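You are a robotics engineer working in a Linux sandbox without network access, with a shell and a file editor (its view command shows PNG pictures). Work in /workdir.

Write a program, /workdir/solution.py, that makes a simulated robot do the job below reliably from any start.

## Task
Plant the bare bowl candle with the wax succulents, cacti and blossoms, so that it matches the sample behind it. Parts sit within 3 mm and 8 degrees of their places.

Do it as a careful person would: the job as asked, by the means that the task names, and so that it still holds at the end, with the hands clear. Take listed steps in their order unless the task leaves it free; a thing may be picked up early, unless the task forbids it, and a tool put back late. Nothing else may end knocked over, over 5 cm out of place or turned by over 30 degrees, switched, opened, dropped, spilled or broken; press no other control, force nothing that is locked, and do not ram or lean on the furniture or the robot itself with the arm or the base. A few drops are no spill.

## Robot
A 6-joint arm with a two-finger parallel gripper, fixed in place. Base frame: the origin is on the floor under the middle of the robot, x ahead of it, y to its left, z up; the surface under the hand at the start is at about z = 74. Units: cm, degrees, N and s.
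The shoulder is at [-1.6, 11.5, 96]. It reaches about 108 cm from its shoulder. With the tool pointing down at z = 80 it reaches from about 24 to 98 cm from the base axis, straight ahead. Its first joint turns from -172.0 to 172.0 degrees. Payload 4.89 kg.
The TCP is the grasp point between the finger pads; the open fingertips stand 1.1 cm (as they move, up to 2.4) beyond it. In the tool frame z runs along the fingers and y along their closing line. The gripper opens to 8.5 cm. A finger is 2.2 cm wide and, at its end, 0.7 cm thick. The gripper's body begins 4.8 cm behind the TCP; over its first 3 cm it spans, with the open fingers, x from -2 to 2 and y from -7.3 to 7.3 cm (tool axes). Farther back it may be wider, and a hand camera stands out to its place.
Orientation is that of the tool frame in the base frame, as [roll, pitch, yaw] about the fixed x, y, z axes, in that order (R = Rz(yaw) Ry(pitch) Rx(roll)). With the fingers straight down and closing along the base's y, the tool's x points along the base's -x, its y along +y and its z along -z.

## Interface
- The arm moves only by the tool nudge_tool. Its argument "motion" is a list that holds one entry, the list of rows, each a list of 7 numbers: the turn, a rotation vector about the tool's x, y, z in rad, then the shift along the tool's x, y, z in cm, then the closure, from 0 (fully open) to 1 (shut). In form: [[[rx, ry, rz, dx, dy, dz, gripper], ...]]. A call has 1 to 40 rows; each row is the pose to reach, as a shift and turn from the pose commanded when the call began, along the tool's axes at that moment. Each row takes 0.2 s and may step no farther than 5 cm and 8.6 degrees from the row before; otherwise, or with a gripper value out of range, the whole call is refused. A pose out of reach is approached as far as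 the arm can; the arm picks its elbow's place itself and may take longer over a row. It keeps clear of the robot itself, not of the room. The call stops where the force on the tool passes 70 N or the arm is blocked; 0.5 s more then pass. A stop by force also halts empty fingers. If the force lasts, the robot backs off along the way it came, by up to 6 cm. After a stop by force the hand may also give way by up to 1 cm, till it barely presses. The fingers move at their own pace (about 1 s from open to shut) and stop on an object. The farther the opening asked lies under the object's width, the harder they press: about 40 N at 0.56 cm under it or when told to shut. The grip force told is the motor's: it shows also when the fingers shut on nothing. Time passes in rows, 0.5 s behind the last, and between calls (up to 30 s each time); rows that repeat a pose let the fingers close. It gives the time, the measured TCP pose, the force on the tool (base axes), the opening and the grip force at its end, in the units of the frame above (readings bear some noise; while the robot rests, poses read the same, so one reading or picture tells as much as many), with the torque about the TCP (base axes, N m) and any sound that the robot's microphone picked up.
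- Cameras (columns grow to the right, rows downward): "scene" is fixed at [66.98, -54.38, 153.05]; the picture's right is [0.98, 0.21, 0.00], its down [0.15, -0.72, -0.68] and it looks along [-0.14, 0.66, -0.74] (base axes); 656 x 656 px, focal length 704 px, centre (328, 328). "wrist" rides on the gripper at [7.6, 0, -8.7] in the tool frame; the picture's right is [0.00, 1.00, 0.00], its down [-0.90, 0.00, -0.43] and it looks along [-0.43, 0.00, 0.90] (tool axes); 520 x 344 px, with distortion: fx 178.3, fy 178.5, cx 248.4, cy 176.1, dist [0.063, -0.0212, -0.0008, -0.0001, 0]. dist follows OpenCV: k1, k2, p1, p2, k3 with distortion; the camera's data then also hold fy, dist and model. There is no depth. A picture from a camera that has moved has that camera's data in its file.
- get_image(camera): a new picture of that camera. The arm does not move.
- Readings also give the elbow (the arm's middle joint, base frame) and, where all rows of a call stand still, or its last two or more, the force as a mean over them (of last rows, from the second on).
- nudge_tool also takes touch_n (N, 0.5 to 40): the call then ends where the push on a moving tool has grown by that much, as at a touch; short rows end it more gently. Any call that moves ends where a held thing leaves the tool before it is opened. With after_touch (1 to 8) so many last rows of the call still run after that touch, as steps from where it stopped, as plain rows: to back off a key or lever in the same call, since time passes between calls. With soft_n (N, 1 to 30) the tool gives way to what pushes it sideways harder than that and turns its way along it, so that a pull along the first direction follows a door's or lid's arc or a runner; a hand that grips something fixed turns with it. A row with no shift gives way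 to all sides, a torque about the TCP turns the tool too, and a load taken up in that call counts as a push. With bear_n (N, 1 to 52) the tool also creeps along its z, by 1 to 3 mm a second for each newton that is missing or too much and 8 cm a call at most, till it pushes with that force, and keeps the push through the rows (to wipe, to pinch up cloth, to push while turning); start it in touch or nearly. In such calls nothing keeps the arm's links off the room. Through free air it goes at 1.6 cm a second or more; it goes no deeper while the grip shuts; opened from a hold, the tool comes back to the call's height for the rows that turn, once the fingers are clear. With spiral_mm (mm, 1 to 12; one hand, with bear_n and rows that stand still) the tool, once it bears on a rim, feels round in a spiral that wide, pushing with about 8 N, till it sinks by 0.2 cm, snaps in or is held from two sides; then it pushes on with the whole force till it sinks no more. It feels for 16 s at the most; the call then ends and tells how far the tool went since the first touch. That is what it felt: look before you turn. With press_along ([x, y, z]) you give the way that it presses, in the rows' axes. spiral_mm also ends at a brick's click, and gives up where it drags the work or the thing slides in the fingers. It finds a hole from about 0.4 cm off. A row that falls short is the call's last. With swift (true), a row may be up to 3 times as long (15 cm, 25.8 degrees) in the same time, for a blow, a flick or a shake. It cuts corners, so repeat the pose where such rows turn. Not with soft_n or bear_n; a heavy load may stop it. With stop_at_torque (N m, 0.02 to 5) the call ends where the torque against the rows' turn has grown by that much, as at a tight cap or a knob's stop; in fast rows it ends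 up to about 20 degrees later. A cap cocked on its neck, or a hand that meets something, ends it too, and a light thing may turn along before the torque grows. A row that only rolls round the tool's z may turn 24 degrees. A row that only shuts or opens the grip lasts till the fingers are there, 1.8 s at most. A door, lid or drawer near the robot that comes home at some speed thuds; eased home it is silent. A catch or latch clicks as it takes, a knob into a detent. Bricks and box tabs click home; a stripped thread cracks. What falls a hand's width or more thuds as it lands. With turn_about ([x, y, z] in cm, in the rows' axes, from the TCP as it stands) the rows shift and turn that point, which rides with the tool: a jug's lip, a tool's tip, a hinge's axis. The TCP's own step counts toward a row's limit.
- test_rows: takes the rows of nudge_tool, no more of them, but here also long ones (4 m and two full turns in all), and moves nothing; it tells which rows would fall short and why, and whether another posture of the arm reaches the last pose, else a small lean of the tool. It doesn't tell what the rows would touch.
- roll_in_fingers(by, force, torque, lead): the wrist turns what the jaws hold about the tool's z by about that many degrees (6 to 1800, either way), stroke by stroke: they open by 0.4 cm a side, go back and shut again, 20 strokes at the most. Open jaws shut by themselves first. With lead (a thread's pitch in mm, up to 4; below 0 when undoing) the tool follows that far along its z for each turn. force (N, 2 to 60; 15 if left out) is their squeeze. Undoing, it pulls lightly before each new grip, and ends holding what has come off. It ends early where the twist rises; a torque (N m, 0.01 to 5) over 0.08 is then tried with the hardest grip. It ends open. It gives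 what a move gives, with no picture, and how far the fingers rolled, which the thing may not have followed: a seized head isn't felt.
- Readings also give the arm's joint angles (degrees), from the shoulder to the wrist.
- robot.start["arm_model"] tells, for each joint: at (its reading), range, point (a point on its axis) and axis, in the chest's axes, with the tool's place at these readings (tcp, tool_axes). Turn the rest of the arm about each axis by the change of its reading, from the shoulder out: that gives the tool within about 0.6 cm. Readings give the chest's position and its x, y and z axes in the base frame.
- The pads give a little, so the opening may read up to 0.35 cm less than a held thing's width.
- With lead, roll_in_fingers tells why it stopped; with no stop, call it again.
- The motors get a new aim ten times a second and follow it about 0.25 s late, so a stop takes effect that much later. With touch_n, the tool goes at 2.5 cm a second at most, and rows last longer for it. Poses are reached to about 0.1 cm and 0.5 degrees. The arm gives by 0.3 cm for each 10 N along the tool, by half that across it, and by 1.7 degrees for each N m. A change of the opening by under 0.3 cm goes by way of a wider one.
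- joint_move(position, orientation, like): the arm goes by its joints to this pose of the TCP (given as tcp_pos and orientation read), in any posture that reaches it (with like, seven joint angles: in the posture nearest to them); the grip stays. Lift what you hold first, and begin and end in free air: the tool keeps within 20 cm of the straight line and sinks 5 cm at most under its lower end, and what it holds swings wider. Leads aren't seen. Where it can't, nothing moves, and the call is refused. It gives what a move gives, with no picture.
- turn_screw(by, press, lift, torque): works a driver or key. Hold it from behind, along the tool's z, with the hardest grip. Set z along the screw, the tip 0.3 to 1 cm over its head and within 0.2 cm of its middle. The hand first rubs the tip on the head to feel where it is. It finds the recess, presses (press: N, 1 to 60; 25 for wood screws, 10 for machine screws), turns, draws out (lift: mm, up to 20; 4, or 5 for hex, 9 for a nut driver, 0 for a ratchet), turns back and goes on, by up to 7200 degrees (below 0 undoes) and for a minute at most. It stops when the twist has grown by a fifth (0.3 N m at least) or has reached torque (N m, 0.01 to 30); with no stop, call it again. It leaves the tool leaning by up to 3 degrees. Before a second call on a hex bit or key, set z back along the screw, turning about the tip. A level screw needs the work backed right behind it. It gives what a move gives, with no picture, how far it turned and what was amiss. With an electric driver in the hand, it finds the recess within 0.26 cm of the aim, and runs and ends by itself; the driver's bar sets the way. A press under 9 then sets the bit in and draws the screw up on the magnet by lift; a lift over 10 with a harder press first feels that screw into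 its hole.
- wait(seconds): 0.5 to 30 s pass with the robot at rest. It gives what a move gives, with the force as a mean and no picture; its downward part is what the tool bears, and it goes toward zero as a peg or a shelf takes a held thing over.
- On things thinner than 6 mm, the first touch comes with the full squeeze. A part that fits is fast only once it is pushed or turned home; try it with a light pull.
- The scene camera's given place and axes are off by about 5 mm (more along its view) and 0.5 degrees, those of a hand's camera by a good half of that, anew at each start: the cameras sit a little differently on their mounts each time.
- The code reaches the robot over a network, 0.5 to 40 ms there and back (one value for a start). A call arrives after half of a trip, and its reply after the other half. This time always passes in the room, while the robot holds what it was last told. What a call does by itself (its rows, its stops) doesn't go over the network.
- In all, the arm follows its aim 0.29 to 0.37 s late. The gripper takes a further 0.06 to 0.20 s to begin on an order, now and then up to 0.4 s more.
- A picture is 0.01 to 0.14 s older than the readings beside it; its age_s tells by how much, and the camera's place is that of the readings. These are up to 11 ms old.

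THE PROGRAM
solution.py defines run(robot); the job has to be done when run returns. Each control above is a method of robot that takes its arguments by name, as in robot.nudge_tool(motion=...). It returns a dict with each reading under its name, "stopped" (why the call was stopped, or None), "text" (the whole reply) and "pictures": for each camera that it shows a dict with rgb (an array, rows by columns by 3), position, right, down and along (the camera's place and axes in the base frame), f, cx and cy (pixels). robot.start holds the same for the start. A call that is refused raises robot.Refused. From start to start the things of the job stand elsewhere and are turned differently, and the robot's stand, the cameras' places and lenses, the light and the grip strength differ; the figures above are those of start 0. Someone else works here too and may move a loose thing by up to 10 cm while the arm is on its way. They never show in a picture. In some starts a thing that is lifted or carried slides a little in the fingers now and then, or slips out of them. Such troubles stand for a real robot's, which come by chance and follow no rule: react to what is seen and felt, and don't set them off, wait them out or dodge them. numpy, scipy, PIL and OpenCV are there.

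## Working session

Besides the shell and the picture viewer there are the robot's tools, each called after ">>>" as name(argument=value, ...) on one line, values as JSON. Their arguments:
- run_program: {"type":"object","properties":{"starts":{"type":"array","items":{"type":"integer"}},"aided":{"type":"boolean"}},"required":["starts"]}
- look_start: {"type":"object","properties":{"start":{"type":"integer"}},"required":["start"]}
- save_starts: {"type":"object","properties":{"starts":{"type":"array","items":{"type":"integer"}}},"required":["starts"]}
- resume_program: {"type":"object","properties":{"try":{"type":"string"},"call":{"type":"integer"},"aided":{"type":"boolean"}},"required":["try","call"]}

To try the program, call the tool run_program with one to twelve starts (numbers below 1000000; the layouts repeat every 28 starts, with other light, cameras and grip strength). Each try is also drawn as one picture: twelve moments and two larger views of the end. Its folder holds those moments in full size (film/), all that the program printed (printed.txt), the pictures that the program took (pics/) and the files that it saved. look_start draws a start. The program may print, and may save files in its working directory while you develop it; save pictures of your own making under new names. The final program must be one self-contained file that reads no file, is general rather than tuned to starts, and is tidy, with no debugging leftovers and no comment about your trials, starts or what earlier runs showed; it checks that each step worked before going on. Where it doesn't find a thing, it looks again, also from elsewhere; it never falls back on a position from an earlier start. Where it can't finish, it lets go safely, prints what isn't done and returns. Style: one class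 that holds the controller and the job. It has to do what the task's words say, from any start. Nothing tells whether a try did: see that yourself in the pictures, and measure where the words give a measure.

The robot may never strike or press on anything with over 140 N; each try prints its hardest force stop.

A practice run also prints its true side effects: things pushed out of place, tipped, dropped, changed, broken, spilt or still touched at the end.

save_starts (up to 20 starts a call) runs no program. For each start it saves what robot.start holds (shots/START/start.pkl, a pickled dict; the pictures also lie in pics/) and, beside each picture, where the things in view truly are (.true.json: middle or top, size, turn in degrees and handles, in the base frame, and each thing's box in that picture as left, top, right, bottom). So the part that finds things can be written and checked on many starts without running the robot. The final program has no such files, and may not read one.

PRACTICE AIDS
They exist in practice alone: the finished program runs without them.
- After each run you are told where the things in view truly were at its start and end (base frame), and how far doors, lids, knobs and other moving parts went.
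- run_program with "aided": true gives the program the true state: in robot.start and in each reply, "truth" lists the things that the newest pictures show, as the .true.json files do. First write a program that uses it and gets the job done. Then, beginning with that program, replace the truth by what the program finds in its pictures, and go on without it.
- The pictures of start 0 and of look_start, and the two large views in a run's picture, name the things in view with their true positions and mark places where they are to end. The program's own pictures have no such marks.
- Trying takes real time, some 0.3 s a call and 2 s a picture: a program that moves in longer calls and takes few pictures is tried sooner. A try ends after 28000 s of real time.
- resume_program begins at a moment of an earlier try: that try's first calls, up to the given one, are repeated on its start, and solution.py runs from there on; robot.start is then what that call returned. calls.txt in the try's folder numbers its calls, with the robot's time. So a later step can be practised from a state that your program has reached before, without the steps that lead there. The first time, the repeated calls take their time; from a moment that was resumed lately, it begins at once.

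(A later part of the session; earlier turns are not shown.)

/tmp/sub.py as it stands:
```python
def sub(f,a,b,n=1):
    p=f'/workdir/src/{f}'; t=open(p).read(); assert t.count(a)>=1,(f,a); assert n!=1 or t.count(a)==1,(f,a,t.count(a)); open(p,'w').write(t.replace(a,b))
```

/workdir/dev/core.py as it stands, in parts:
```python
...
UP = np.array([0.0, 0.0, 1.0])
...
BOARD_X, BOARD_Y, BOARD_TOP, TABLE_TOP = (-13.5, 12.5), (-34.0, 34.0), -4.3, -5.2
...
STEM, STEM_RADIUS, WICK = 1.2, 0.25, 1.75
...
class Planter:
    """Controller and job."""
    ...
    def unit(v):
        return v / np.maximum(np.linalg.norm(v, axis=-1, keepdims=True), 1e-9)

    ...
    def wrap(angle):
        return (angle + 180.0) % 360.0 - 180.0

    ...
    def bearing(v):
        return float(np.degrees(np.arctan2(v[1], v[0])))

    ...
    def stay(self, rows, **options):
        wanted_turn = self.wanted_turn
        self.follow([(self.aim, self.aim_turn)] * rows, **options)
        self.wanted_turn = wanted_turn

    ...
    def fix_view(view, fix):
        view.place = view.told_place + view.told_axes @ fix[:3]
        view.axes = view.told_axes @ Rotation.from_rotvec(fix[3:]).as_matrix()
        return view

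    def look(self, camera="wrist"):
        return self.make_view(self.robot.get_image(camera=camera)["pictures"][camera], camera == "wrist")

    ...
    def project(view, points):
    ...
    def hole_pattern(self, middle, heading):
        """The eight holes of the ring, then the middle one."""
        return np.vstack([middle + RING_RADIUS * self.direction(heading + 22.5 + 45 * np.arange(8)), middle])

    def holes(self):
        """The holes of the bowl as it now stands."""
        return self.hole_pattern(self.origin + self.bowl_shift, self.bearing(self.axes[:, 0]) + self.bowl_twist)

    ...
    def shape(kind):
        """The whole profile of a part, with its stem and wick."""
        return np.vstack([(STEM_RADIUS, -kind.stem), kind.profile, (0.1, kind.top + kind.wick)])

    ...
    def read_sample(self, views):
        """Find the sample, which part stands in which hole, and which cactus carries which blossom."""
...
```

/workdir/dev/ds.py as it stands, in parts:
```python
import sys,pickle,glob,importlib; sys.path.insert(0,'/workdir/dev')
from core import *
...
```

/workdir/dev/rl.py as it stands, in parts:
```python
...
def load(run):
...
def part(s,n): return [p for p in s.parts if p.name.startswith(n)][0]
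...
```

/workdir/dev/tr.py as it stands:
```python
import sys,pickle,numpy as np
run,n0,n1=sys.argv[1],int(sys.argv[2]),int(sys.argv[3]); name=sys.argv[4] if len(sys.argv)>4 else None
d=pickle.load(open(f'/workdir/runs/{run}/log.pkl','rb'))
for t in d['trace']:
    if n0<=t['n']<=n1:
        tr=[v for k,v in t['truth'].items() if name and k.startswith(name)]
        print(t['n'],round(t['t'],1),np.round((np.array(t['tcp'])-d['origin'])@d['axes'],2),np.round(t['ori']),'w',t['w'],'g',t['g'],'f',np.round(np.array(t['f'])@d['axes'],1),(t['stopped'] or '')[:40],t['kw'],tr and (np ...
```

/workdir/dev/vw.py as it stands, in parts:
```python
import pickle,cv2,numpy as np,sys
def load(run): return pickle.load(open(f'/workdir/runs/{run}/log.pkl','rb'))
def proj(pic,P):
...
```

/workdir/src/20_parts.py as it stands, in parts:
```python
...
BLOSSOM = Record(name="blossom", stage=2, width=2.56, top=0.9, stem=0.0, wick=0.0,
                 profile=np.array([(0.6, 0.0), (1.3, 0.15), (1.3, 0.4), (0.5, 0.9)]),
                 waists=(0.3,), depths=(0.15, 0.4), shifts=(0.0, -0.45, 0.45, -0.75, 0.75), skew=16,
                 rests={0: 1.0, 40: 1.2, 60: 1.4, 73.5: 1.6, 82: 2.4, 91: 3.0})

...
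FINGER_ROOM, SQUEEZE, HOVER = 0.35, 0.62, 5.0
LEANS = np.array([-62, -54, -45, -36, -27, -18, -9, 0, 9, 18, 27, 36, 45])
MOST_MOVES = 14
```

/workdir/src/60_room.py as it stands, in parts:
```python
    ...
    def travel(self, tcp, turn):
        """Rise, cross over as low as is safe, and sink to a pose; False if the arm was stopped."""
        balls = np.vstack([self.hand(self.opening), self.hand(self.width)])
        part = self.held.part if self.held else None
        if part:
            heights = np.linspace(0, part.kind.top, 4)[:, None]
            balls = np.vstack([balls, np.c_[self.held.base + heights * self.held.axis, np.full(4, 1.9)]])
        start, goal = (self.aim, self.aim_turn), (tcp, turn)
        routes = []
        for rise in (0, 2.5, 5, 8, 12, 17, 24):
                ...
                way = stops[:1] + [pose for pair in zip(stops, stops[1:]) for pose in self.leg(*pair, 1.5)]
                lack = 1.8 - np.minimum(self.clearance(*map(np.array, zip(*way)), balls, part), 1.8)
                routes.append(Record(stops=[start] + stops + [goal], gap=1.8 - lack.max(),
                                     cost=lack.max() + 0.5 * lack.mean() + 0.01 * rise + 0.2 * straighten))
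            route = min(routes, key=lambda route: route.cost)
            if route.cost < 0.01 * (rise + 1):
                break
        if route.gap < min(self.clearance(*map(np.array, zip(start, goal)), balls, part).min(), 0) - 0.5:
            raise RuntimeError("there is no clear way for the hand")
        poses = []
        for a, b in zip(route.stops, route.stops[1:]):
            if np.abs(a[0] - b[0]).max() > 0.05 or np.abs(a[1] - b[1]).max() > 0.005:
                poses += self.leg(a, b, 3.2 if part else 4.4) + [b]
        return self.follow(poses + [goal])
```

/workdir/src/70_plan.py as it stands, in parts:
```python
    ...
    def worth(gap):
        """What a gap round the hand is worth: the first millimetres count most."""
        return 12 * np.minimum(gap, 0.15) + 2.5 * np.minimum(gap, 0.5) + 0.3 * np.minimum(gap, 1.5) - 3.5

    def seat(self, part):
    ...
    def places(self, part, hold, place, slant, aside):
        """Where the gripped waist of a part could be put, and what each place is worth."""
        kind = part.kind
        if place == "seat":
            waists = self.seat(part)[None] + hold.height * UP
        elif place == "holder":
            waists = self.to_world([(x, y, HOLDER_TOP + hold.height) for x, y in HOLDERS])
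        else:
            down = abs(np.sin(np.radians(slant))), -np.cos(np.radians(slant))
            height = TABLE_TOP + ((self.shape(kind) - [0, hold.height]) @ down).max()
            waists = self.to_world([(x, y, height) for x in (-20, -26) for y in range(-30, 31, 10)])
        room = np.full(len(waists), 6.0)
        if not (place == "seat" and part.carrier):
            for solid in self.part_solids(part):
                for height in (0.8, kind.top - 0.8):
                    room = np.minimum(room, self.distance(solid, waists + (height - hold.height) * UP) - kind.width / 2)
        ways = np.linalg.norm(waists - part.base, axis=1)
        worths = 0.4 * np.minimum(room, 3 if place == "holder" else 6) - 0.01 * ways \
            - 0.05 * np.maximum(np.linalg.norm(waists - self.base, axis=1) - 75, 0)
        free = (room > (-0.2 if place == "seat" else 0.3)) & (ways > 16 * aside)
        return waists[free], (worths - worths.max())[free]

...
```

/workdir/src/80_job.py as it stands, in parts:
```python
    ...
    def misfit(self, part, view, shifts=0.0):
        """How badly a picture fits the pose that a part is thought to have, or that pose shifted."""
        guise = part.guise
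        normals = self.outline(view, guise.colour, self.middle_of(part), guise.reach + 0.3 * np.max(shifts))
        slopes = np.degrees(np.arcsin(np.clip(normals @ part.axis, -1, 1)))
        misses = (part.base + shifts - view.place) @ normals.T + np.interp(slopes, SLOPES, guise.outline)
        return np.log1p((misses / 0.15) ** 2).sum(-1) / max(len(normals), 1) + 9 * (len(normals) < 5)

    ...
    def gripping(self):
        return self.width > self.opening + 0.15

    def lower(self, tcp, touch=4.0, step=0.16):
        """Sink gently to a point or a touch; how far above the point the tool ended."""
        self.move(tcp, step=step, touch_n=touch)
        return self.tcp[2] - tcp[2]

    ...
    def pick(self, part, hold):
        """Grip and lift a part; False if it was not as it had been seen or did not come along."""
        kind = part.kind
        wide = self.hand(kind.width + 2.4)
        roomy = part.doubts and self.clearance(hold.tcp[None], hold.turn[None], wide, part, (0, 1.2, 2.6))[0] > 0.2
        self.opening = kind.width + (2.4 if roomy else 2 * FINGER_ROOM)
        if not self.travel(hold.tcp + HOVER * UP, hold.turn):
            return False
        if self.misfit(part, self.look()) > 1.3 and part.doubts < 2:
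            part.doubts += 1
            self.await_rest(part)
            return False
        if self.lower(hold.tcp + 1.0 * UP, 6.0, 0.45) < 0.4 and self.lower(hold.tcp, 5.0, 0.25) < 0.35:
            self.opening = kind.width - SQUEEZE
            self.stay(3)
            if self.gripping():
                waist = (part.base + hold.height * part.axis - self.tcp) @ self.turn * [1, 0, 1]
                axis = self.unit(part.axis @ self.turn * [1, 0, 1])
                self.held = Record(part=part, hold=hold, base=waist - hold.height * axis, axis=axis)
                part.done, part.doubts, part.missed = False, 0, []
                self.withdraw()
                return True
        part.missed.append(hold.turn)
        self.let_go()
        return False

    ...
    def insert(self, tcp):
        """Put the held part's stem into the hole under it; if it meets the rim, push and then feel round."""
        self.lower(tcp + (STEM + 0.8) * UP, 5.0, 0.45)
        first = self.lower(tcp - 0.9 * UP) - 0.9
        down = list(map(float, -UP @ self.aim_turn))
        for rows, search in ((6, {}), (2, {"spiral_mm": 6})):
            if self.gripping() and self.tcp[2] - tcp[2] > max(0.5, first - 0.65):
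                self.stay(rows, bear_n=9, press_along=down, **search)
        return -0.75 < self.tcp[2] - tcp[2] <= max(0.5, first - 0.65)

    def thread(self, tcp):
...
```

```bash
cd /workdir; cp -r src dev/src_017; cat > /tmp/e1.py <<'E'
import sys; sys.path.insert(0,'/tmp')
from sub import sub
sub('20_parts.py','MOST_MOVES = 14','MOST_MOVES = 24')
sub('20_parts.py','rests={0: 1.0, 40: 1.2, 60: 1.4, 73.5: 1.6, 82: 2.4, 91: 3.0})','rests={0: 1.0, 40: 1.2, 60: 1.4, 73.5: 1.6})')
sub('70_plan.py','''        return 12 * np.minimum(gap, 0.15) + 2.5 * np.minimum(gap, 0.5) + 0.3 * np.minimum(gap, 1.5) - 3.5
''','''        return np.interp(gap, (-9.0, -0.03, 0.15, 0.5, 1.5), (-356.0, -3.944, -1.28, -0.3, 0.0))
''')
sub('70_plan.py','''            height = TABLE_TOP + ((self.shape(kind) - [0, hold.height]) @ down).max()
''','''            height = TABLE_TOP + ((self.shape(kind) - [0, hold.height]) @ down).max() + 0.4 * (kind is BLOSSOM)
''')
sub('60_room.py','''        """Rise, cross over as low as is safe, and sink to a pose; False if the arm was stopped."""''',
 '''        """Rise, cross over as low as is safe, and sink to a pose; False if there is no way or the arm was stopped."""''')
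sub('60_room.py','''            raise RuntimeError("there is no clear way for the hand")
''','''            return False
''')
sub('80_job.py','''        if not self.travel(hold.tcp + HOVER * UP, hold.turn):
            return False
        if self.misfit(part, self.look()) > 1.3 and part.doubts < 2:
''','''        if not self.travel(hold.tcp + HOVER * UP, hold.turn):
            part.missed.append(hold.turn)
            return False
        if part.doubts < 2 and part.guise.colour != "white" and self.misfit(part, self.look()) > 1.3:
''')
E
python3 /tmp/e1.py; python3 -c "
import numpy as np
g=np.array([-9,-1,-.3,-.03,0,.1,.15,.3,.5,1,1.5,8]); print(12 * np.minimum(g, 0.15) + 2.5 * np.minimum(g, 0.5) + 0.3 * np.minimum(g, 1.5) - 3.5+25*np.minimum(g+.03,0)); print(np.interp(g, (-9.0, -0.03, 0.15, 0.5, 1.5), (-356.0, -3.944, -1.28, -0.3, 0.0)))"
cat dev/bowl.py; python3 dev/bowl.py 017 | head -40
```

```text
[-3.6095e+02 -4.2550e+01 -1.4690e+01 -3.9440e+00 -3.5000e+00 -2.0200e+00
 -1.2800e+00 -8.6000e-01 -3.0000e-01 -1.5000e-01  0.0000e+00  0.0000e+00]
[-3.56000000e+02 -4.20147157e+01 -1.45410033e+01 -3.94400000e+00
 -3.50000000e+00 -2.02000000e+00 -1.28000000e+00 -8.60000000e-01
 -3.00000000e-01 -1.50000000e-01  0.00000000e+00  0.00000000e+00]
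"""when the bowl or the board moved"""
import sys,pickle,glob,numpy as np
for f in sorted(sum([glob.glob(f'/workdir/runs/{a}*/log.pkl') for a in sys.argv[1:]],[])):
    d=pickle.load(open(f,'rb')); T=d['trace']; last={}
    for t in T:
        for k in('bare bowl candle','bowl candle board'):
            if k in t['truth']:
                c=np.array(t['truth'][k]['centre'],float)
                if k in last and np.linalg.norm(c-last[k])>0.15:
                    print(f.split('/')[-2],t['n'],k[:10],np.round((c-last[k])@d['axes'],1),'tcp',np.round((np.array(t['tcp'])-d['origin'])@d['axes'],1),np.round(t['ori']),'w',t['w'],'f',np.round(t['f']),t['kw']); last[k]=c
                last.setdefault(k,c)
017_start361 58 bare bowl  [ 0.1 -0.5  0. ] tcp [-2.4  5.8  2.5] [-178.    1.  136.] w 3.49 f [ 1. -4.  7.] {'bear_n': 9, 'press_along': [1.5431168853889553e-19, 9.184885560973029e-17, 1.0], 'spiral_mm': 6}
017_start366 50 bare bowl  [-0.2  0.1  0. ] tcp [-2.8  6.2  2.5] [180.   1. 180.] w 3.48 f [-0. -2.  6.] {'bear_n': 9, 'press_along': [-0.001745328365898309, 9.19185645685607e-17, 0.9999984769132878], 'spiral_mm': 6}
```

```bash
cd /workdir; python3 - <<'E'
import sys; sys.path.insert(0,'/tmp')
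from sub import sub
sub('70_plan.py','(-9.0, -0.03, 0.15, 0.5, 1.5), (-356.0, -3.944, -1.28, -0.3, 0.0)','(-9.0, -0.03, 0.15, 0.5, 1.5), (-355.0, -3.95, -1.3, -0.3, 0.0)')
E
head -12 runs/017_start361/log.txt; python3 dev/tr.py 017_start361 46 61 red; grep -h -B3 "text: the tool went" runs/01[67]*/log.txt | grep -v "^--" | cut -c1-150 | head -60; grep -c "put seat\|put holder" runs/01[67]*/log.txt | awk -F: '{s+=$2} END {print s}'
```

```text
  19    33 JAM False [5.7, 42.1, 0.0, 97.5, 195.1, 158.0, -147.4]
  19    33 SEARCH all
  21    35 UNFOLD [5.7, 42.1, 0.0, 97.5, 195.1, 158.0, -147.5]
  23    40    -> [-16.2, 6.3, 0.0, 93.7, 100.0, 89.7, -0.1] [-11.81, -0.8, 28.05]
  45    69 seen red succulent [6.72, 23.48, -3.1] tilt 0 err [0.01, -0.05, -0.01] true tilt 0
  52    82   pick lean 0.0 gap 1.51 skew 0 w 3.56 inhand [-0.04, -0.04, -0.02] tilt 2
  54    86   grip  u 0.00 cost 0.33 w 3.56 inhand [-0.02, 0.01, -0.04] tilt 2
  54    86   hole [0.05, -0.03, 0.0]
  56    92     touch at 1.97 () xy [0.01, 0.06] w 3.56 inhand [-0.05, -0.02, -0.04] tilt 2
  58   112    text: the tool went since the first touch: [0.05, -0.37, -0.19]
  61   117   put seat lean -0 gap 0.35 tilt 0 err [-0.03, 0.4, -0.01] true tilt 0
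  68   124 seen yellow succulent [-7.46, 17.07, -2.7] tilt 0 err [-0.04, -0.02, -0.01] true tilt 0
46 72.8 [ 6.75 23.46  4.46] [ 180.    0. -120.] w 4.29 g 0.0 f [-0.  -0.6  0. ]  {} (array([ 6.7, 23.5, -2.5]), 0)
48 75.5 [ 6.77 23.48  0.53] [ 180.    0. -120.] w 4.29 g 0.0 f [ 0.3 -0.6  0. ]  {'touch_n': 6.0} (array([ 6.7, 23.5, -2.5]), 0)
49 77.3 [ 6.71 23.47 -0.44] [ 180.    0. -120.] w 4.29 g 0.0 f [ 0.2  1.  -0.3]  {'touch_n': 5.0} (array([ 6.7, 23.5, -2.5]), 0)
50 79.0 [ 6.71 23.48 -0.44] [-180.   -0. -120.] w 3.56 g 13.8 f [-0.5 -0.7 -0.9]  {} (array([ 6.7, 23.5, -2.5]), 2)
51 80.7 [ 6.7  23.47  1.59] [ 180.    0. -120.] w 3.56 g 13.7 f [-0.  -0.6  0.6]  {} (array([ 6.7, 23.5, -0.5]), 2)
52 81.8 [ 6.75 23.5   4.55] [ 180.    0. -120.] w 3.56 g 13.8 f [0.9 0.7 0.1]  {} (array([ 6.8, 23.5,  2.5]), 2)
53 86.4 [-2.48  6.09  9.23] [-180.    0.  135.] w 3.56 g 13.5 f [-0.7 -0.6 -0.9]  {} (array([-2.5,  6.1,  7.2]), 2)
55 89.5 [-2.51  6.1   4.65] [-180.    0.  135.] w 3.56 g 14.0 f [-0.5 -0.1 -0.2]  {'touch_n': 5.0} (array([-2.5,  6. ,  2.6]), 2)
56 91.8 [-2.48  6.13  3.73] [-180.    0.  135.] w 3.56 g 13.4 f [-0.7 -0.4 -0.3] stopped in row 9: the force on the tool  {'touch_n': 4.0} (array([-2.5,  6.1,  1.7]), 2)
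57 93.8 [-2.43  6.12  3.33] [180.  -0. 135.] w 3.56 g 13.5 f [1.1 3.8 1.2]  {'bear_n': 9, 'press_along': [1.5431168853889553e-19, 9.184885560973029e-17, 1.0]} (array([-2.4,  6.1,  1.3]), 4)
58 112.0 [-2.41  5.78  2.52] [-178.    1.  136.] w 3.49 g 12.5 f [ 0.8 -4.3  6.9]  {'bear_n': 9, 'press_along': [1.5431168853889553e-19, 9.184885560973029e-17, 1.0], 'spiral_mm': 6} (array([-2.5,  5.8,  0.6]), 1)
59 114.0 [-2.43  5.77  2.53] [-178.    1.  136.] w 4.17 g 0.0 f [-0.3  0.4 -0.6]  {} (array([-2.5,  5.7,  0.6]), 0)
60 115.6 [-2.55  5.92  4.05] [180.   0. 136.] w 4.17 g 0.0 f [ 0.4 -0.7  0. ]  {} (array([-2.5,  5.7,  0.6]), 0)
61 117.0 [-2.52  5.81  8.61] [-180.   -0.  135.] w 4.17 g 0.2 f [ 0.9 -0.3 -0.2]  {} (array([-2.5,  5.7,  0.6]), 0)
 111   176   grip SLID u 0.33 cost 1.01 w 3.38 inhand [0.01, -0.0, 0.55] tilt 0
 111   176   hole [-0.03, -0.01, 0.0]
 113   180     touch at 2.40 () xy [-0.08, 0.04] w 3.38 inhand [-0.25, -0.05, 0.29] tilt 0
 115   186    text: the tool went since the first touch: [-0.11, 0.08, -1.08] | stopped in row 3: it sank and bears again, or is held from two sides; 
  68   105   grip  u -0.09 cost 0.27 w 3.59 inhand [-0.11, -0.04, 0.01] tilt 0
  68   105   hole [0.02, 0.12, 0.0]
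  70   110     touch at 2.08 () xy [0.01, -0.06] w 3.59 inhand [-0.12, -0.02, 0.03] tilt 0
  72   118    text: the tool went since the first touch: [-0.24, -0.05, -0.29] | stopped in row 3: it sank and bears again, or is held from two sides;
 176   285   grip  u -0.03 cost 0.72 w 3.56 inhand [-0.13, -0.03, 0.02] tilt 0
 176   285   hole [0.06, -0.05, 0.0]
 178   290     touch at 2.09 () xy [-0.1, -0.14] w 3.56 inhand [-0.15, -0.04, 0.09] tilt 0
 180   296    text: the tool went since the first touch: [-0.14, 0.19, -1.02] | stopped in row 3: it sank and bears again, or is held from two sides; 
  46    69   grip  u 0.00 cost 0.25 w 3.59 inhand [-0.05, 0.04, -0.03] tilt 0
  46    69   hole [0.03, 0.0, 0.0]
  48    74     touch at 2.00 () xy [0.02, 0.15] w 3.59 inhand [-0.06, 0.02, -0.02] tilt 0
  50    79    text: the tool went since the first touch: [-0.11, -0.08, -1.11] | stopped in row 3: it sank and bears again, or is held from two sides;
  69   108   grip  u -0.06 cost 0.16 w 3.45 inhand [-0.2, -0.01, -0.01] tilt 0
  69   108   hole [0.01, 0.06, 0.0]
  71   112     touch at 2.22 () xy [0.16, 0.07] w 3.45 inhand [-0.17, -0.07, 0.0] tilt 0
  73   119    text: the tool went since the first touch: [-0.32, -0.21, -1.31] | stopped in row 3: it sank and bears again, or is held from two sides;
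 216   358   grip  u -0.03 cost 0.58 w 3.61 inhand [-0.07, 0.02, -0.0] tilt 1
 216   358   hole [0.0, -0.06, 0.0]
 218   363     touch at 2.02 () xy [-0.04, 0.01] w 3.61 inhand [-0.15, 0.02, -0.05] tilt 1
 220   383    text: the tool went since the first touch: [0.02, -0.1, -0.19]
 301   524   grip  u 0.00 cost 0.29 w 3.68 inhand [-0.04, -0.07, -0.05] tilt 1
 301   524   hole [0.08, 0.2, 0.0]
 303   530     touch at 2.20 () xy [0.19, 0.31] w 3.68 inhand [-0.03, -0.01, -0.02] tilt 0
 305   537    text: the tool went since the first touch: [-0.26, -0.31, -1.29] | stopped in row 3: it sank and bears again, or is held from two sides;
  88   139   grip  u -0.12 cost 0.30 w 3.60 inhand [-0.11, 0.05, -0.05] tilt 0
  88   139   hole [0.01, 0.0, 0.0]
  90   144     touch at 2.02 () xy [0.08, 0.0] w 3.60 inhand [-0.08, 0.05, -0.08] tilt 1
  92   148    text: the tool went since the first touch: [-0.14, 0.0, -1.09] | stopped in row 3: it sank and bears again, or is held from two sides; t
  46    71   grip  u 0.03 cost 0.49 w 3.54 inhand [-0.03, 0.05, -0.05] tilt 2
  46    71   hole [0.05, -0.03, 0.0]
  48    76     touch at 2.16 () xy [0.35, -0.2] w 3.54 inhand [0.02, 0.01, -0.03] tilt 2
  50    92    text: the tool went since the first touch: [-0.4, 0.29, -1.44] | stopped in row 3: it sank and bears again, or is held from two sides; t
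  46    68   grip  u -0.06 cost 0.67 w 3.59 inhand [-0.04, 0.01, -0.02] tilt 2
  46    68   hole [0.04, -0.02, 0.0]
  48    73     touch at 2.17 () xy [0.14, -0.28] w 3.59 inhand [-0.03, 0.06, -0.01] tilt 1
  50    80    text: the tool went since the first touch: [-0.19, 0.37, -1.26] | stopped in row 3: it sank and bears again, or is held from two sides; 
  89   142   grip  u 0.03 cost 0.22 w 3.48 inhand [0.0, 0.04, -0.0] tilt 0
  89   142   hole [0.02, 0.04, 0.0]
  91   148     touch at 2.04 () xy [0.2, 0.04] w 3.48 inhand [0.01, 0.03, -0.04] tilt 0
  93   153    text: the tool went since the first touch: [-0.17, 0.04, -1.09] | stopped in row 3: it sank and bears again, or is held from two sides; 
 134   216   grip  u 0.12 cost 0.97 w 3.51 inhand [0.06, -0.05, 0.04] tilt 1
 134   216   hole [-0.02, -0.03, 0.0]
 136   221     touch at 1.97 () xy [0.01, 0.05] w 3.51 inhand [0.05, 0.0, -0.01] tilt 0
 138   241    text: the tool went since the first touch: [-0.38, 0.27, -0.01]
 185   314   grip SLID u 0.24 cost 1.00 w 3.44 inhand [-0.15, -0.01, 0.33] tilt 0
 185   314   hole [-0.13, -0.04, 0.0]
 187   319     touch at 2.24 () xy [-0.07, 0.14] w 3.44 inhand [-0.28, -0.0, 0.21] tilt 0
 189   324    text: the tool went since the first touch: [-0.1, 0.02, -1.07] | stopped in row 3: it sank and bears again, or is held from two sides; t
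 208   353   grip  u 0.21 cost 0.42 w 3.68 inhand [0.03, 0.02, 0.04] tilt 2
 208   353   hole [0.21, -0.04, 0.0]
 210   358     touch at 2.02 () xy [0.07, 0.21] w 3.68 inhand [0.06, 0.04, 0.04] tilt 2
 212   363    text: the tool went since the first touch: [-0.02, -0.07, -0.99] | stopped in row 3: it sank and bears again, or is held from two sides;
 319   537   grip  u -0.03 cost 0.20 w 3.68 inhand [-0.16, -0.02, 0.04] tilt 0
 319   537   hole [0.04, -0.02, 0.0]
 321   542     touch at 2.01 () xy [-0.04, 0.04] w 3.61 inhand [-0.13, 0.07, 0.03] tilt 0
 323   547    text: the tool went since the first touch: [-0.07, 0.04, -1.09] | stopped in row 3: it sank and bears again, or is held from two sides; 
199
```

```bash
cd /workdir; cat > dev/ins.py <<'E'
"""insertions that needed more than a plain lowering"""
import sys,pickle,glob,numpy as np
for f in sorted(sum([glob.glob(f'/workdir/runs/{a}*/log.pkl') for a in sys.argv[1:]],[])):
    try: d=pickle.load(open(f,'rb'))
    except Exception: continue
    T=d['trace']
    for i,t in enumerate(T):
        if 'bear_n' in t['kw'] and 'bear_n' not in T[i-1]['kw']:
            j=i
            while 'bear_n' in T[j]['kw']: j+=1
            k=(np.array(t['tcp'])-d['origin'])@d['axes']
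            b=lambda t:np.array(t['truth'].get('bare bowl candle',{'centre':[0,0,0]})['centre'])
            print(f.split('/')[-2],t['n'],'bowl' if np.hypot(*k[:2])<10 else 'hold','w %.2f'%t['w'],' '.join('%s dz %.2f fxy %.1f fz %.1f |'%('S' if 'spiral_mm' in T[m]['kw'] else 'B',T[m]['tcp'][2]-T[m-1]['tcp'][2],np.hypot(*T[m]['f'][:2]),T[m]['f'][2]) for m in range(i,j)),'bowl moved %.2f'%np.linalg.norm(b(T[j])-b(T[i-1])))
E
python3 dev/ins.py 012 016 017 | cut -c5- | sort -k7,7n | awk '{print}' | head -90
```

```text
start330 114 bowl w 3.38 B dz -0.13 fxy 4.8 fz 7.9 | S dz -1.06 fxy 1.2 fz 1.4 | bowl moved 0.00
start330 179 bowl w 3.63 B dz -1.00 fxy 2.6 fz 9.2 | bowl moved 0.00
start330 222 bowl w 2.97 B dz -1.03 fxy 5.4 fz 7.8 | bowl moved 0.00
start330 70 bowl w 3.58 B dz -0.89 fxy 2.1 fz 8.3 | bowl moved 0.00
start330 92 bowl w 3.59 B dz -1.06 fxy 3.3 fz 11.9 | bowl moved 0.00
start333 115 bowl w 3.62 B dz -0.98 fxy 2.3 fz 7.2 | bowl moved 0.00
start333 137 hold w 3.42 B dz -1.04 fxy 3.6 fz 6.9 | bowl moved 0.00
start333 179 bowl w 3.56 B dz -0.15 fxy 2.7 fz 7.3 | S dz -1.02 fxy 2.4 fz -0.6 | bowl moved 0.00
start333 243 bowl w 3.58 B dz -1.05 fxy 5.3 fz 8.9 | bowl moved 0.00
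start333 49 bowl w 3.55 B dz -1.02 fxy 1.3 fz 8.7 | bowl moved 0.00
start333 71 bowl w 3.59 B dz -0.64 fxy 1.7 fz -0.6 | S dz -0.66 fxy 0.4 fz 0.8 | bowl moved 0.00
start338 136 bowl w 3.49 B dz -1.00 fxy 1.8 fz 8.0 | bowl moved 0.00
start338 219 bowl w 3.61 B dz -0.55 fxy 3.3 fz 0.6 | S dz -0.69 fxy 9.2 fz 8.1 | bowl moved 0.32
start338 282 bowl w 3.67 B dz -1.03 fxy 4.1 fz 6.8 | bowl moved 0.00
start338 304 bowl w 3.68 B dz -0.01 fxy 2.5 fz 9.0 | S dz -1.30 fxy 0.6 fz 0.4 | bowl moved 0.00
start338 327 bowl w 3.00 B dz -0.83 fxy 2.8 fz 0.6 | bowl moved 0.10
start338 49 bowl w 3.59 B dz -0.05 fxy 5.4 fz 8.0 | S dz -1.10 fxy 1.0 fz 0.3 | bowl moved 0.00
start338 72 bowl w 3.45 B dz -0.01 fxy 2.1 fz 9.5 | S dz -1.33 fxy 0.8 fz 1.6 | bowl moved 0.00
start341 114 bowl w 3.47 B dz -1.13 fxy 1.5 fz 7.8 | bowl moved 0.00
start341 157 bowl w 3.48 B dz -1.11 fxy 2.4 fz 9.2 | bowl moved 0.00
start341 179 bowl w 3.42 B dz -1.03 fxy 3.4 fz 6.4 | bowl moved 0.00
start341 201 bowl w 3.66 B dz -1.13 fxy 3.4 fz 5.6 | bowl moved 0.00
start341 223 bowl w 3.66 B dz -1.04 fxy 2.1 fz 9.2 | bowl moved 0.00
start341 49 bowl w 3.47 B dz -1.11 fxy 4.9 fz 6.1 | bowl moved 0.00
start341 91 bowl w 3.60 B dz -0.09 fxy 3.7 fz 9.3 | S dz -1.08 fxy 0.6 fz 1.6 | bowl moved 0.00
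start344 112 hold w 3.49 B dz -1.13 fxy 1.8 fz 8.3 | bowl moved 0.00
start344 196 bowl w 3.43 B dz -1.05 fxy 6.8 fz 8.5 | bowl moved 0.00
start344 218 bowl w 3.68 B dz -1.05 fxy 5.1 fz 8.1 | bowl moved 0.00
start344 360 bowl w 3.56 B dz -1.08 fxy 2.5 fz 9.7 | bowl moved 0.00
start344 70 bowl w 3.45 B dz -1.13 fxy 2.4 fz 7.9 | bowl moved 0.00
start345 157 bowl w 3.61 B dz -1.02 fxy 2.8 fz 8.1 | bowl moved 0.00
start345 179 bowl w 3.60 B dz -0.74 fxy 4.4 fz 1.5 | bowl moved 0.00
start345 222 bowl w 3.65 B dz -1.10 fxy 5.4 fz 14.1 | bowl moved 0.00
start345 264 bowl w 3.05 B dz -1.01 fxy 3.9 fz 10.3 | bowl moved 0.00
start345 49 bowl w 3.54 B dz -0.08 fxy 1.5 fz 9.8 | S dz -1.43 fxy 0.9 fz 0.5 | bowl moved 0.00
start345 72 bowl w 3.48 B dz -0.97 fxy 1.8 fz 6.5 | bowl moved 0.00
start345 94 bowl w 3.62 B dz -0.96 fxy 2.6 fz 4.8 | bowl moved 0.00
start346 115 bowl w 3.60 B dz -1.01 fxy 3.1 fz 5.3 | bowl moved 0.00
start346 137 bowl w 3.51 B dz -0.56 fxy 3.9 fz 3.0 | S dz -0.50 fxy 8.8 fz 9.6 | bowl moved 0.22
start346 166 bowl w 3.47 B dz -1.05 fxy 1.6 fz 10.5 | bowl moved 0.00
start346 188 bowl w 3.44 B dz -0.08 fxy 3.0 fz 8.6 | S dz -1.06 fxy 0.2 fz 0.9 | bowl moved 0.00
start346 211 bowl w 3.68 B dz -0.11 fxy 3.8 fz 7.8 | S dz -0.96 fxy 1.6 fz 0.7 | bowl moved 0.00
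start346 234 bowl w 3.61 B dz -0.98 fxy 1.6 fz 8.7 | bowl moved 0.00
start346 256 bowl w 2.92 B dz -1.09 fxy 4.5 fz 0.7 | bowl moved 0.00
start346 322 hold w 3.61 B dz -0.05 fxy 3.6 fz 9.8 | S dz -1.07 fxy 0.6 fz 0.7 | bowl moved 0.00
start346 366 bowl w 3.56 B dz -0.15 fxy 5.3 fz 7.5 | S dz -1.05 fxy 0.8 fz 0.5 | bowl moved 0.00
start346 49 bowl w 3.59 B dz -0.02 fxy 2.0 fz 7.1 | S dz -1.25 fxy 0.7 fz -0.3 | bowl moved 0.00
start346 92 bowl w 3.48 B dz -0.04 fxy 4.7 fz 8.4 | S dz -1.10 fxy 0.4 fz 0.0 | bowl moved 0.00
start347 112 hold w 3.47 B dz -1.07 fxy 0.6 fz 8.7 | bowl moved 0.00
start347 133 bowl w 3.51 B dz -1.14 fxy 2.3 fz 3.6 | bowl moved 0.00
start347 70 bowl w 3.47 B dz -1.19 fxy 6.3 fz 7.6 | bowl moved 0.00
start358 102 bowl w 3.60 B dz -1.09 fxy 5.0 fz 13.1 | bowl moved 0.00
start358 145 bowl w 3.59 B dz -1.01 fxy 2.0 fz 8.6 | bowl moved 0.00
start358 167 bowl w 3.48 B dz -0.12 fxy 4.2 fz 8.8 | S dz -1.18 fxy 0.8 fz 0.6 | bowl moved 0.00
start358 190 bowl w 3.64 B dz -1.12 fxy 3.8 fz 10.9 | bowl moved 0.00
start358 212 bowl w 3.67 B dz -1.09 fxy 2.5 fz 4.8 | bowl moved 0.00
start358 57 bowl w 3.49 B dz -0.96 fxy 3.2 fz 0.5 | bowl moved 0.00
start358 79 bowl w 3.54 B dz -0.08 fxy 2.7 fz 9.4 | S dz -1.14 fxy 1.3 fz 1.2 | bowl moved 0.00
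start361 102 bowl w 3.59 B dz -1.08 fxy 4.4 fz 9.7 | bowl moved 0.00
start361 145 hold w 3.52 B dz -0.79 fxy 4.2 fz 2.1 | bowl moved 0.00
start361 187 bowl w 3.46 B dz -0.14 fxy 2.9 fz 7.7 | S dz -1.05 fxy 0.6 fz 0.7 | bowl moved 0.00
start361 210 bowl w 3.61 B dz -1.00 fxy 4.4 fz 7.8 | bowl moved 0.00
start361 252 hold w 3.64 B dz -1.11 fxy 1.2 fz 8.8 | bowl moved 0.00
start361 273 bowl w 3.60 B dz -1.07 fxy 3.5 fz 8.7 | bowl moved 0.00
start361 57 bowl w 3.56 B dz -0.40 fxy 4.0 fz 1.2 | S dz -0.81 fxy 4.4 fz 6.9 | bowl moved 0.51
start361 80 bowl w 3.46 B dz -1.10 fxy 2.6 fz 9.2 | bowl moved 0.00
start366 135 bowl w 3.50 B dz -0.99 fxy 4.9 fz 8.3 | bowl moved 0.10
start366 177 hold w 3.47 B dz -1.07 fxy 0.6 fz 8.8 | bowl moved 0.00
start366 198 bowl w 3.60 B dz -1.05 fxy 1.7 fz 7.3 | bowl moved 0.00
start366 220 bowl w 3.61 B dz -0.11 fxy 2.6 fz 8.6 | S dz -1.09 fxy 0.6 fz 0.3 | bowl moved 0.00
start366 285 bowl w 3.05 B dz -1.19 fxy 4.8 fz 9.8 | bowl moved 0.00
start366 49 bowl w 3.48 B dz -0.45 fxy 3.3 fz 0.1 | S dz -0.73 fxy 2.5 fz 6.3 | bowl moved 0.22
start366 72 bowl w 3.59 B dz -0.93 fxy 0.8 fz -0.1 | bowl moved 0.00
start369 176 bowl w 3.48 B dz -0.12 fxy 4.7 fz 8.8 | S dz -1.02 fxy 0.6 fz 0.7 | bowl moved 0.00
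start369 199 bowl w 3.67 B dz -1.05 fxy 4.8 fz 1.9 | bowl moved 0.00
start369 221 bowl w 3.67 B dz -1.05 fxy 4.3 fz 12.8 | bowl moved 0.00
start369 243 bowl w 2.94 B dz -0.99 fxy 4.2 fz 6.8 | bowl moved 0.00
start369 49 bowl w 3.60 B dz -0.87 fxy 4.6 fz 1.8 | bowl moved 0.00
start369 91 bowl w 3.49 B dz -1.01 fxy 2.0 fz 9.3 | bowl moved 0.00
start372 155 bowl w 3.60 B dz -0.37 fxy 1.0 fz 0.3 | S dz -0.68 fxy 0.9 fz 1.2 | bowl moved 0.00
start372 178 bowl w 3.63 B dz -1.11 fxy 2.9 fz 10.3 | bowl moved 0.00
start372 200 bowl w 3.61 B dz -0.12 fxy 3.3 fz 8.4 | S dz -1.14 fxy 0.5 fz 0.7 | bowl moved 0.00
start372 223 bowl w 3.62 B dz -0.95 fxy 3.0 fz 1.1 | bowl moved 0.00
start372 245 bowl w 3.70 B dz -0.06 fxy 4.5 fz 7.8 | S dz -1.13 fxy 0.3 fz -0.9 | bowl moved 0.00
start372 268 bowl w 3.04 B dz -0.97 fxy 1.5 fz 10.3 | bowl moved 0.00
start372 49 bowl w 3.50 B dz -1.00 fxy 1.4 fz 8.3 | bowl moved 0.00
start372 71 bowl w 3.47 B dz -0.13 fxy 4.8 fz 8.9 | S dz -1.14 fxy 0.8 fz 0.2 | bowl moved 0.00
start373 162 bowl w 3.46 B dz -1.09 fxy 4.8 fz 7.0 | bowl moved 0.00
start373 184 bowl w 3.44 B dz -0.98 fxy 3.5 fz 1.6 | bowl moved 0.00
start373 227 bowl w 3.63 B dz -1.07 fxy 5.1 fz 11.2 | bowl moved 0.00
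```

```bash
cd /workdir; python3 - <<'E'
import sys; sys.path.insert(0,'/tmp')
from sub import sub
sub('80_job.py','''        """Put the held part's stem into the hole under it; if it meets the rim, push and then feel round."""
        self.lower(tcp + (STEM + 0.8) * UP, 5.0, 0.45)
        first = self.lower(tcp - 0.9 * UP) - 0.9
        down = list(map(float, -UP @ self.aim_turn))
        for rows, search in ((6, {}), (2, {"spiral_mm": 6})):
            if self.gripping() and self.tcp[2] - tcp[2] > max(0.5, first - 0.65):
                self.stay(rows, bear_n=9, press_along=down, **search)
        return -0.75 < self.tcp[2] - tcp[2] <= max(0.5, first - 0.65)
''','''        """Put the held part's stem into the hole under it: push as long as it sinks, feel round if it does not."""
        self.lower(tcp + (STEM + 0.8) * UP, 5.0, 0.45)
        self.lower(tcp - 0.9 * UP)
        seated, before = max(tcp[2] + 0.5, self.tcp[2] - 0.65), np.inf
        down = list(map(float, -UP @ self.aim_turn))
        for _ in range(3):
            if self.gripping() and self.tcp[2] > seated:
                rows, search = (6, {}) if self.tcp[2] < before - 0.25 else (2, {"spiral_mm": 6})
                before = self.tcp[2]
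                self.stay(rows, bear_n=9, press_along=down, **search)
        return tcp[2] - 0.75 < self.tcp[2] <= seated
''')
E
python3 -c "
import json
for t in json.load(open('shots/369/pics/000_scene.true.json')) if isinstance(json.load(open('shots/369/pics/000_scene.true.json')),list) else json.load(open('shots/369/pics/000_scene.true.json')).values(): print(str(t)[:260])
" | head -24; ls runs/014_start199/film runs/014_start199/pics | tail -20
```

```text
0.0
[{'name': 'green wax succulent', 'centre': [68.3, -3.0, 77.1], 'size': [3.6, 3.6, 3.5], 'yaw': -90.0, 'tilt': 0, 'foot_top_z': [75.3, 78.8], 'box': [398, 337, 425, 358]}, {'name': 'purple wax succulent', 'centre': [68.3, 31.0, 77.0], 'size': [3.6, 3.6, 3.5], '
477_wrist.json
477_wrist.png
485_wrist.json
485_wrist.png
492_wrist.json
492_wrist.png
494_wrist.json
494_wrist.png
496_wrist.json
496_wrist.png
498_wrist.json
498_wrist.png
500_wrist.json
500_wrist.png
502_wrist.json
502_wrist.png
504_wrist.json
504_wrist.png
506_wrist.json
506_wrist.png
```

```bash
cd /workdir; python3 -c "
import json
for k in (369,0,3):
  d=json.load(open(f'shots/{k}/pics/000_scene.true.json'))
  print(k,list(d))
  for t in d[list(d)[1]]: print('  ',t['name'],t['centre'],t['size'],t['yaw'],t['tilt'],[x for x in t if x not in('name','centre','size','yaw','tilt','foot_top_z','box')])
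"
```

```text
369 ['time_s', 'things']
   green wax succulent [68.3, -3.0, 77.1] [3.6, 3.6, 3.5] -90.0 0 []
   purple wax succulent [68.3, 31.0, 77.0] [3.6, 3.6, 3.5] -90.0 0 []
   teal wax succulent [68.3, -12.0, 77.0] [3.6, 3.6, 3.4] -90.0 0 []
   pink wax ball cactus [63.7, 37.6, 77.9] [3.7, 3.7, 6.0] -73.0 0 []
   yellow wax succulent [57.8, 29.8, 76.2] [3.6, 3.6, 3.4] -78.0 49 []
   orange wax ball cactus [64.7, -17.6, 77.9] [3.7, 3.7, 6.0] -25.0 0 []
   red wax succulent [76.3, 40.0, 77.1] [3.6, 3.6, 3.6] -90.0 0 []
   blue wax succulent [60.3, -3.0, 77.1] [3.6, 3.6, 3.5] -90.0 0 []
   green wax column cactus [51.8, 21.6, 78.6] [3.0, 3.0, 9.2] 149.0 0 []
   pink wax blossom [76.3, 31.0, 76.7] [2.6, 2.6, 0.9] -90.0 0 []
   white wax blossom [60.3, -12.0, 76.7] [2.6, 2.6, 0.9] -90.0 0 []
0 ['time_s', 'things']
   green wax succulent [63.3, -13.0, 77.1] [3.6, 3.6, 3.5] -90.0 0 []
   purple wax succulent [63.3, 21.0, 77.0] [3.6, 3.6, 3.5] -90.0 0 []
   teal wax succulent [63.3, -22.0, 77.0] [3.6, 3.6, 3.4] -90.0 0 []
   pink wax ball cactus [47.2, 4.9, 77.0] [3.7, 3.7, 6.0] -30.0 0 []
   yellow wax succulent [55.3, 21.0, 77.0] [3.6, 3.6, 3.4] -90.0 0 []
   orange wax ball cactus [43.5, -20.6, 75.6] [3.7, 3.7, 6.0] -35.0 112 []
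   red wax succulent [67.0, 24.5, 76.7] [3.6, 3.6, 3.6] -22.0 180 []
   blue wax succulent [53.1, -11.1, 76.2] [3.6, 3.6, 3.5] 13.0 50 []
   green wax column cactus [79.6, 28.9, 78.6] [3.0, 3.0, 9.2] -75.0 0 []
   pink wax blossom [71.3, 21.0, 76.7] [2.6, 2.6, 0.9] -90.0 0 []
   white wax blossom [55.3, -22.0, 76.7] [2.6, 2.6, 0.9] -90.0 0 []
3 ['time_s', 'things']
   green wax succulent [75.2, 21.5, 77.1] [3.6, 3.6, 3.5] -45.0 0 []
   purple wax succulent [51.1, 45.5, 77.0] [3.6, 3.6, 3.5] -45.0 0 []
   teal wax succulent [83.8, 21.5, 76.6] [3.6, 3.6, 3.4] 113.0 180 []
   pink wax ball cactus [35.3, 42.5, 77.9] [3.7, 3.7, 6.0] -24.0 0 []
   yellow wax succulent [46.3, 42.5, 76.2] [3.6, 3.6, 3.4] -9.0 49 []
   orange wax ball cactus [81.1, 2.8, 77.0] [3.7, 3.7, 6.0] -167.0 0 []
   red wax succulent [52.1, 50.6, 76.7] [3.6, 3.6, 3.6] -84.0 180 []
   blue wax succulent [72.1, 19.7, 76.8] [3.6, 3.6, 3.5] 21.0 112 []
   green wax column cactus [38.1, 49.5, 76.4] [3.0, 3.0, 9.2] -109.0 90 []
   pink wax blossom [56.8, 51.1, 76.7] [2.6, 2.6, 0.9] -45.0 0 []
   white wax blossom [75.9, 9.4, 76.7] [2.6, 2.6, 0.9] -45.0 0 []
```

View /workdir/start0/pics/000_scene.png

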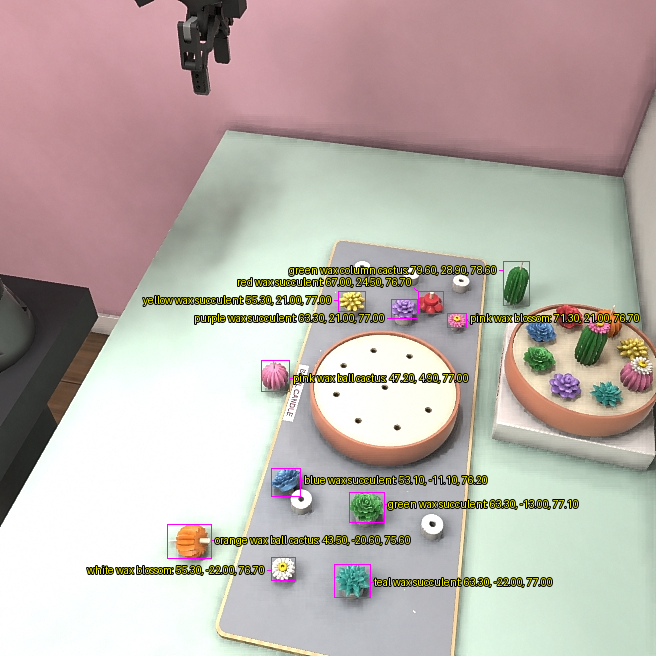

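```bash
cd /workdir; cat dev/vw.py | head -40; cat > /tmp/yaw1.py <<'E'
import sys,pickle,json,glob; sys.path.insert(0,'/workdir/dev')
from core import *
from PIL import Image
run=sys.argv[1]
L=pickle.load(open(f'/workdir/runs/{run}/log.pkl','rb'))
class R: pass
r=R(); r.start=pickle.load(open('/workdir/shots/0/start.pkl','rb')); s=Planter(r)
s.origin,s.axes,s.camera_fix,s.gains=L['origin'],L['axes'],L['fix'],L['gains']
pics=[p for p in sorted(glob.glob(f'/workdir/runs/{run}/pics/*.png')) if '/000_' not in p]
V=[]
for v,p in zip(L['views'],pics):
    v=Record(**v); v.rgb=np.array(Image.open(p).convert('RGB')); v.maps=None; v.blobs={}
    if v.on_hand: s.fix_view(v,s.camera_fix); V.append(v)
s.read_sample(V[5:7]); holes=s.hole_pattern(s.sample.middle,s.sample.heading)
def ortho(v,c,half=2.4,n=160):
    g=np.linspace(-half,half,n); X,Y=np.meshgrid(g,g)
    P=c+(-Y[...,None])*s.axes[:,0]+(-X[...,None])*s.axes[:,1]
    px=s.project(v,P).astype(np.float32); return cv2.remap(v.rgb,px,None,cv2.INTER_CUBIC)
rows=[[],[],[]]
for p in s.parts:
    h=p.kind.top*.75
    c=(holes[p.hole] if p.kind.stem else holes[p.carrier.hole]+UP*p.carrier.kind.top)+h*UP
    vs=sorted(V[:16],key=lambda v:-s.unit(v.place-c)[2]+0.004*np.linalg.norm(v.place-c)); rows[0].append(ortho(vs[0],c))
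    for k,sel in ((1,V[:18]),(2,V[-6:])):
        def cen(v):
            t=v.truth.get(p.name); return np.array(t['centre'])+UP*(h+p.kind.stem-t['size'][2]/2)
        sel=[v for v in sel if p.name in v.truth]
        v=max(sel,key=lambda v:s.unit(v.place-cen(v))[2]-0.004*np.linalg.norm(v.place-cen(v))); im=ortho(v,cen(v)); t=v.truth[p.name]
        cv2.putText(im,'%.0f t%d'%(s.wrap(t['yaw']-s.bearing(s.axes[:,0])+90),t['tilt']),(2,12),0,.45,(0,0,0),1); rows[k].append(im)
Image.fromarray(np.vstack([np.hstack(r) for r in rows])).save('/tmp/yaw.png')
E
python3 /tmp/yaw1.py 017_start366
```

```text
import pickle,cv2,numpy as np,sys
def load(run): return pickle.load(open(f'/workdir/runs/{run}/log.pkl','rb'))
def proj(pic,P):
    P=np.asarray(P,float).reshape(-1,3)-pic['position']
    z=P@pic['along']; x=P@pic['right']/z; y=P@pic['down']/z
    if 'dist' in pic:
        k1,k2,p1,p2,k3=pic['dist']; r=x*x+y*y; f=1+k1*r+k2*r*r+k3*r**3
        x,y=x*f+2*p1*x*y+p2*(r+2*x*x), y*f+p1*(r+2*y*y)+2*p2*x*y
    return np.stack([pic['cx']+pic['f']*x,pic['cy']+pic.get('fy',pic['f'])*y],1)
def crop(img,c,h,size):
    s=size/(2*h); M=np.array([[s,0,size/2-s*c[0]],[0,s,size/2-s*c[1]]])
    return cv2.warpAffine(img,M,(size,size),flags=cv2.INTER_CUBIC)
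def grid(ims,n,path):
    ims=list(ims)
    while len(ims)%n: ims.append(np.zeros_like(ims[0]))
    m=np.vstack([np.hstack(ims[i:i+n]) for i in range(0,len(ims),n)])
    cv2.imwrite(path,m[...,::-1])
```

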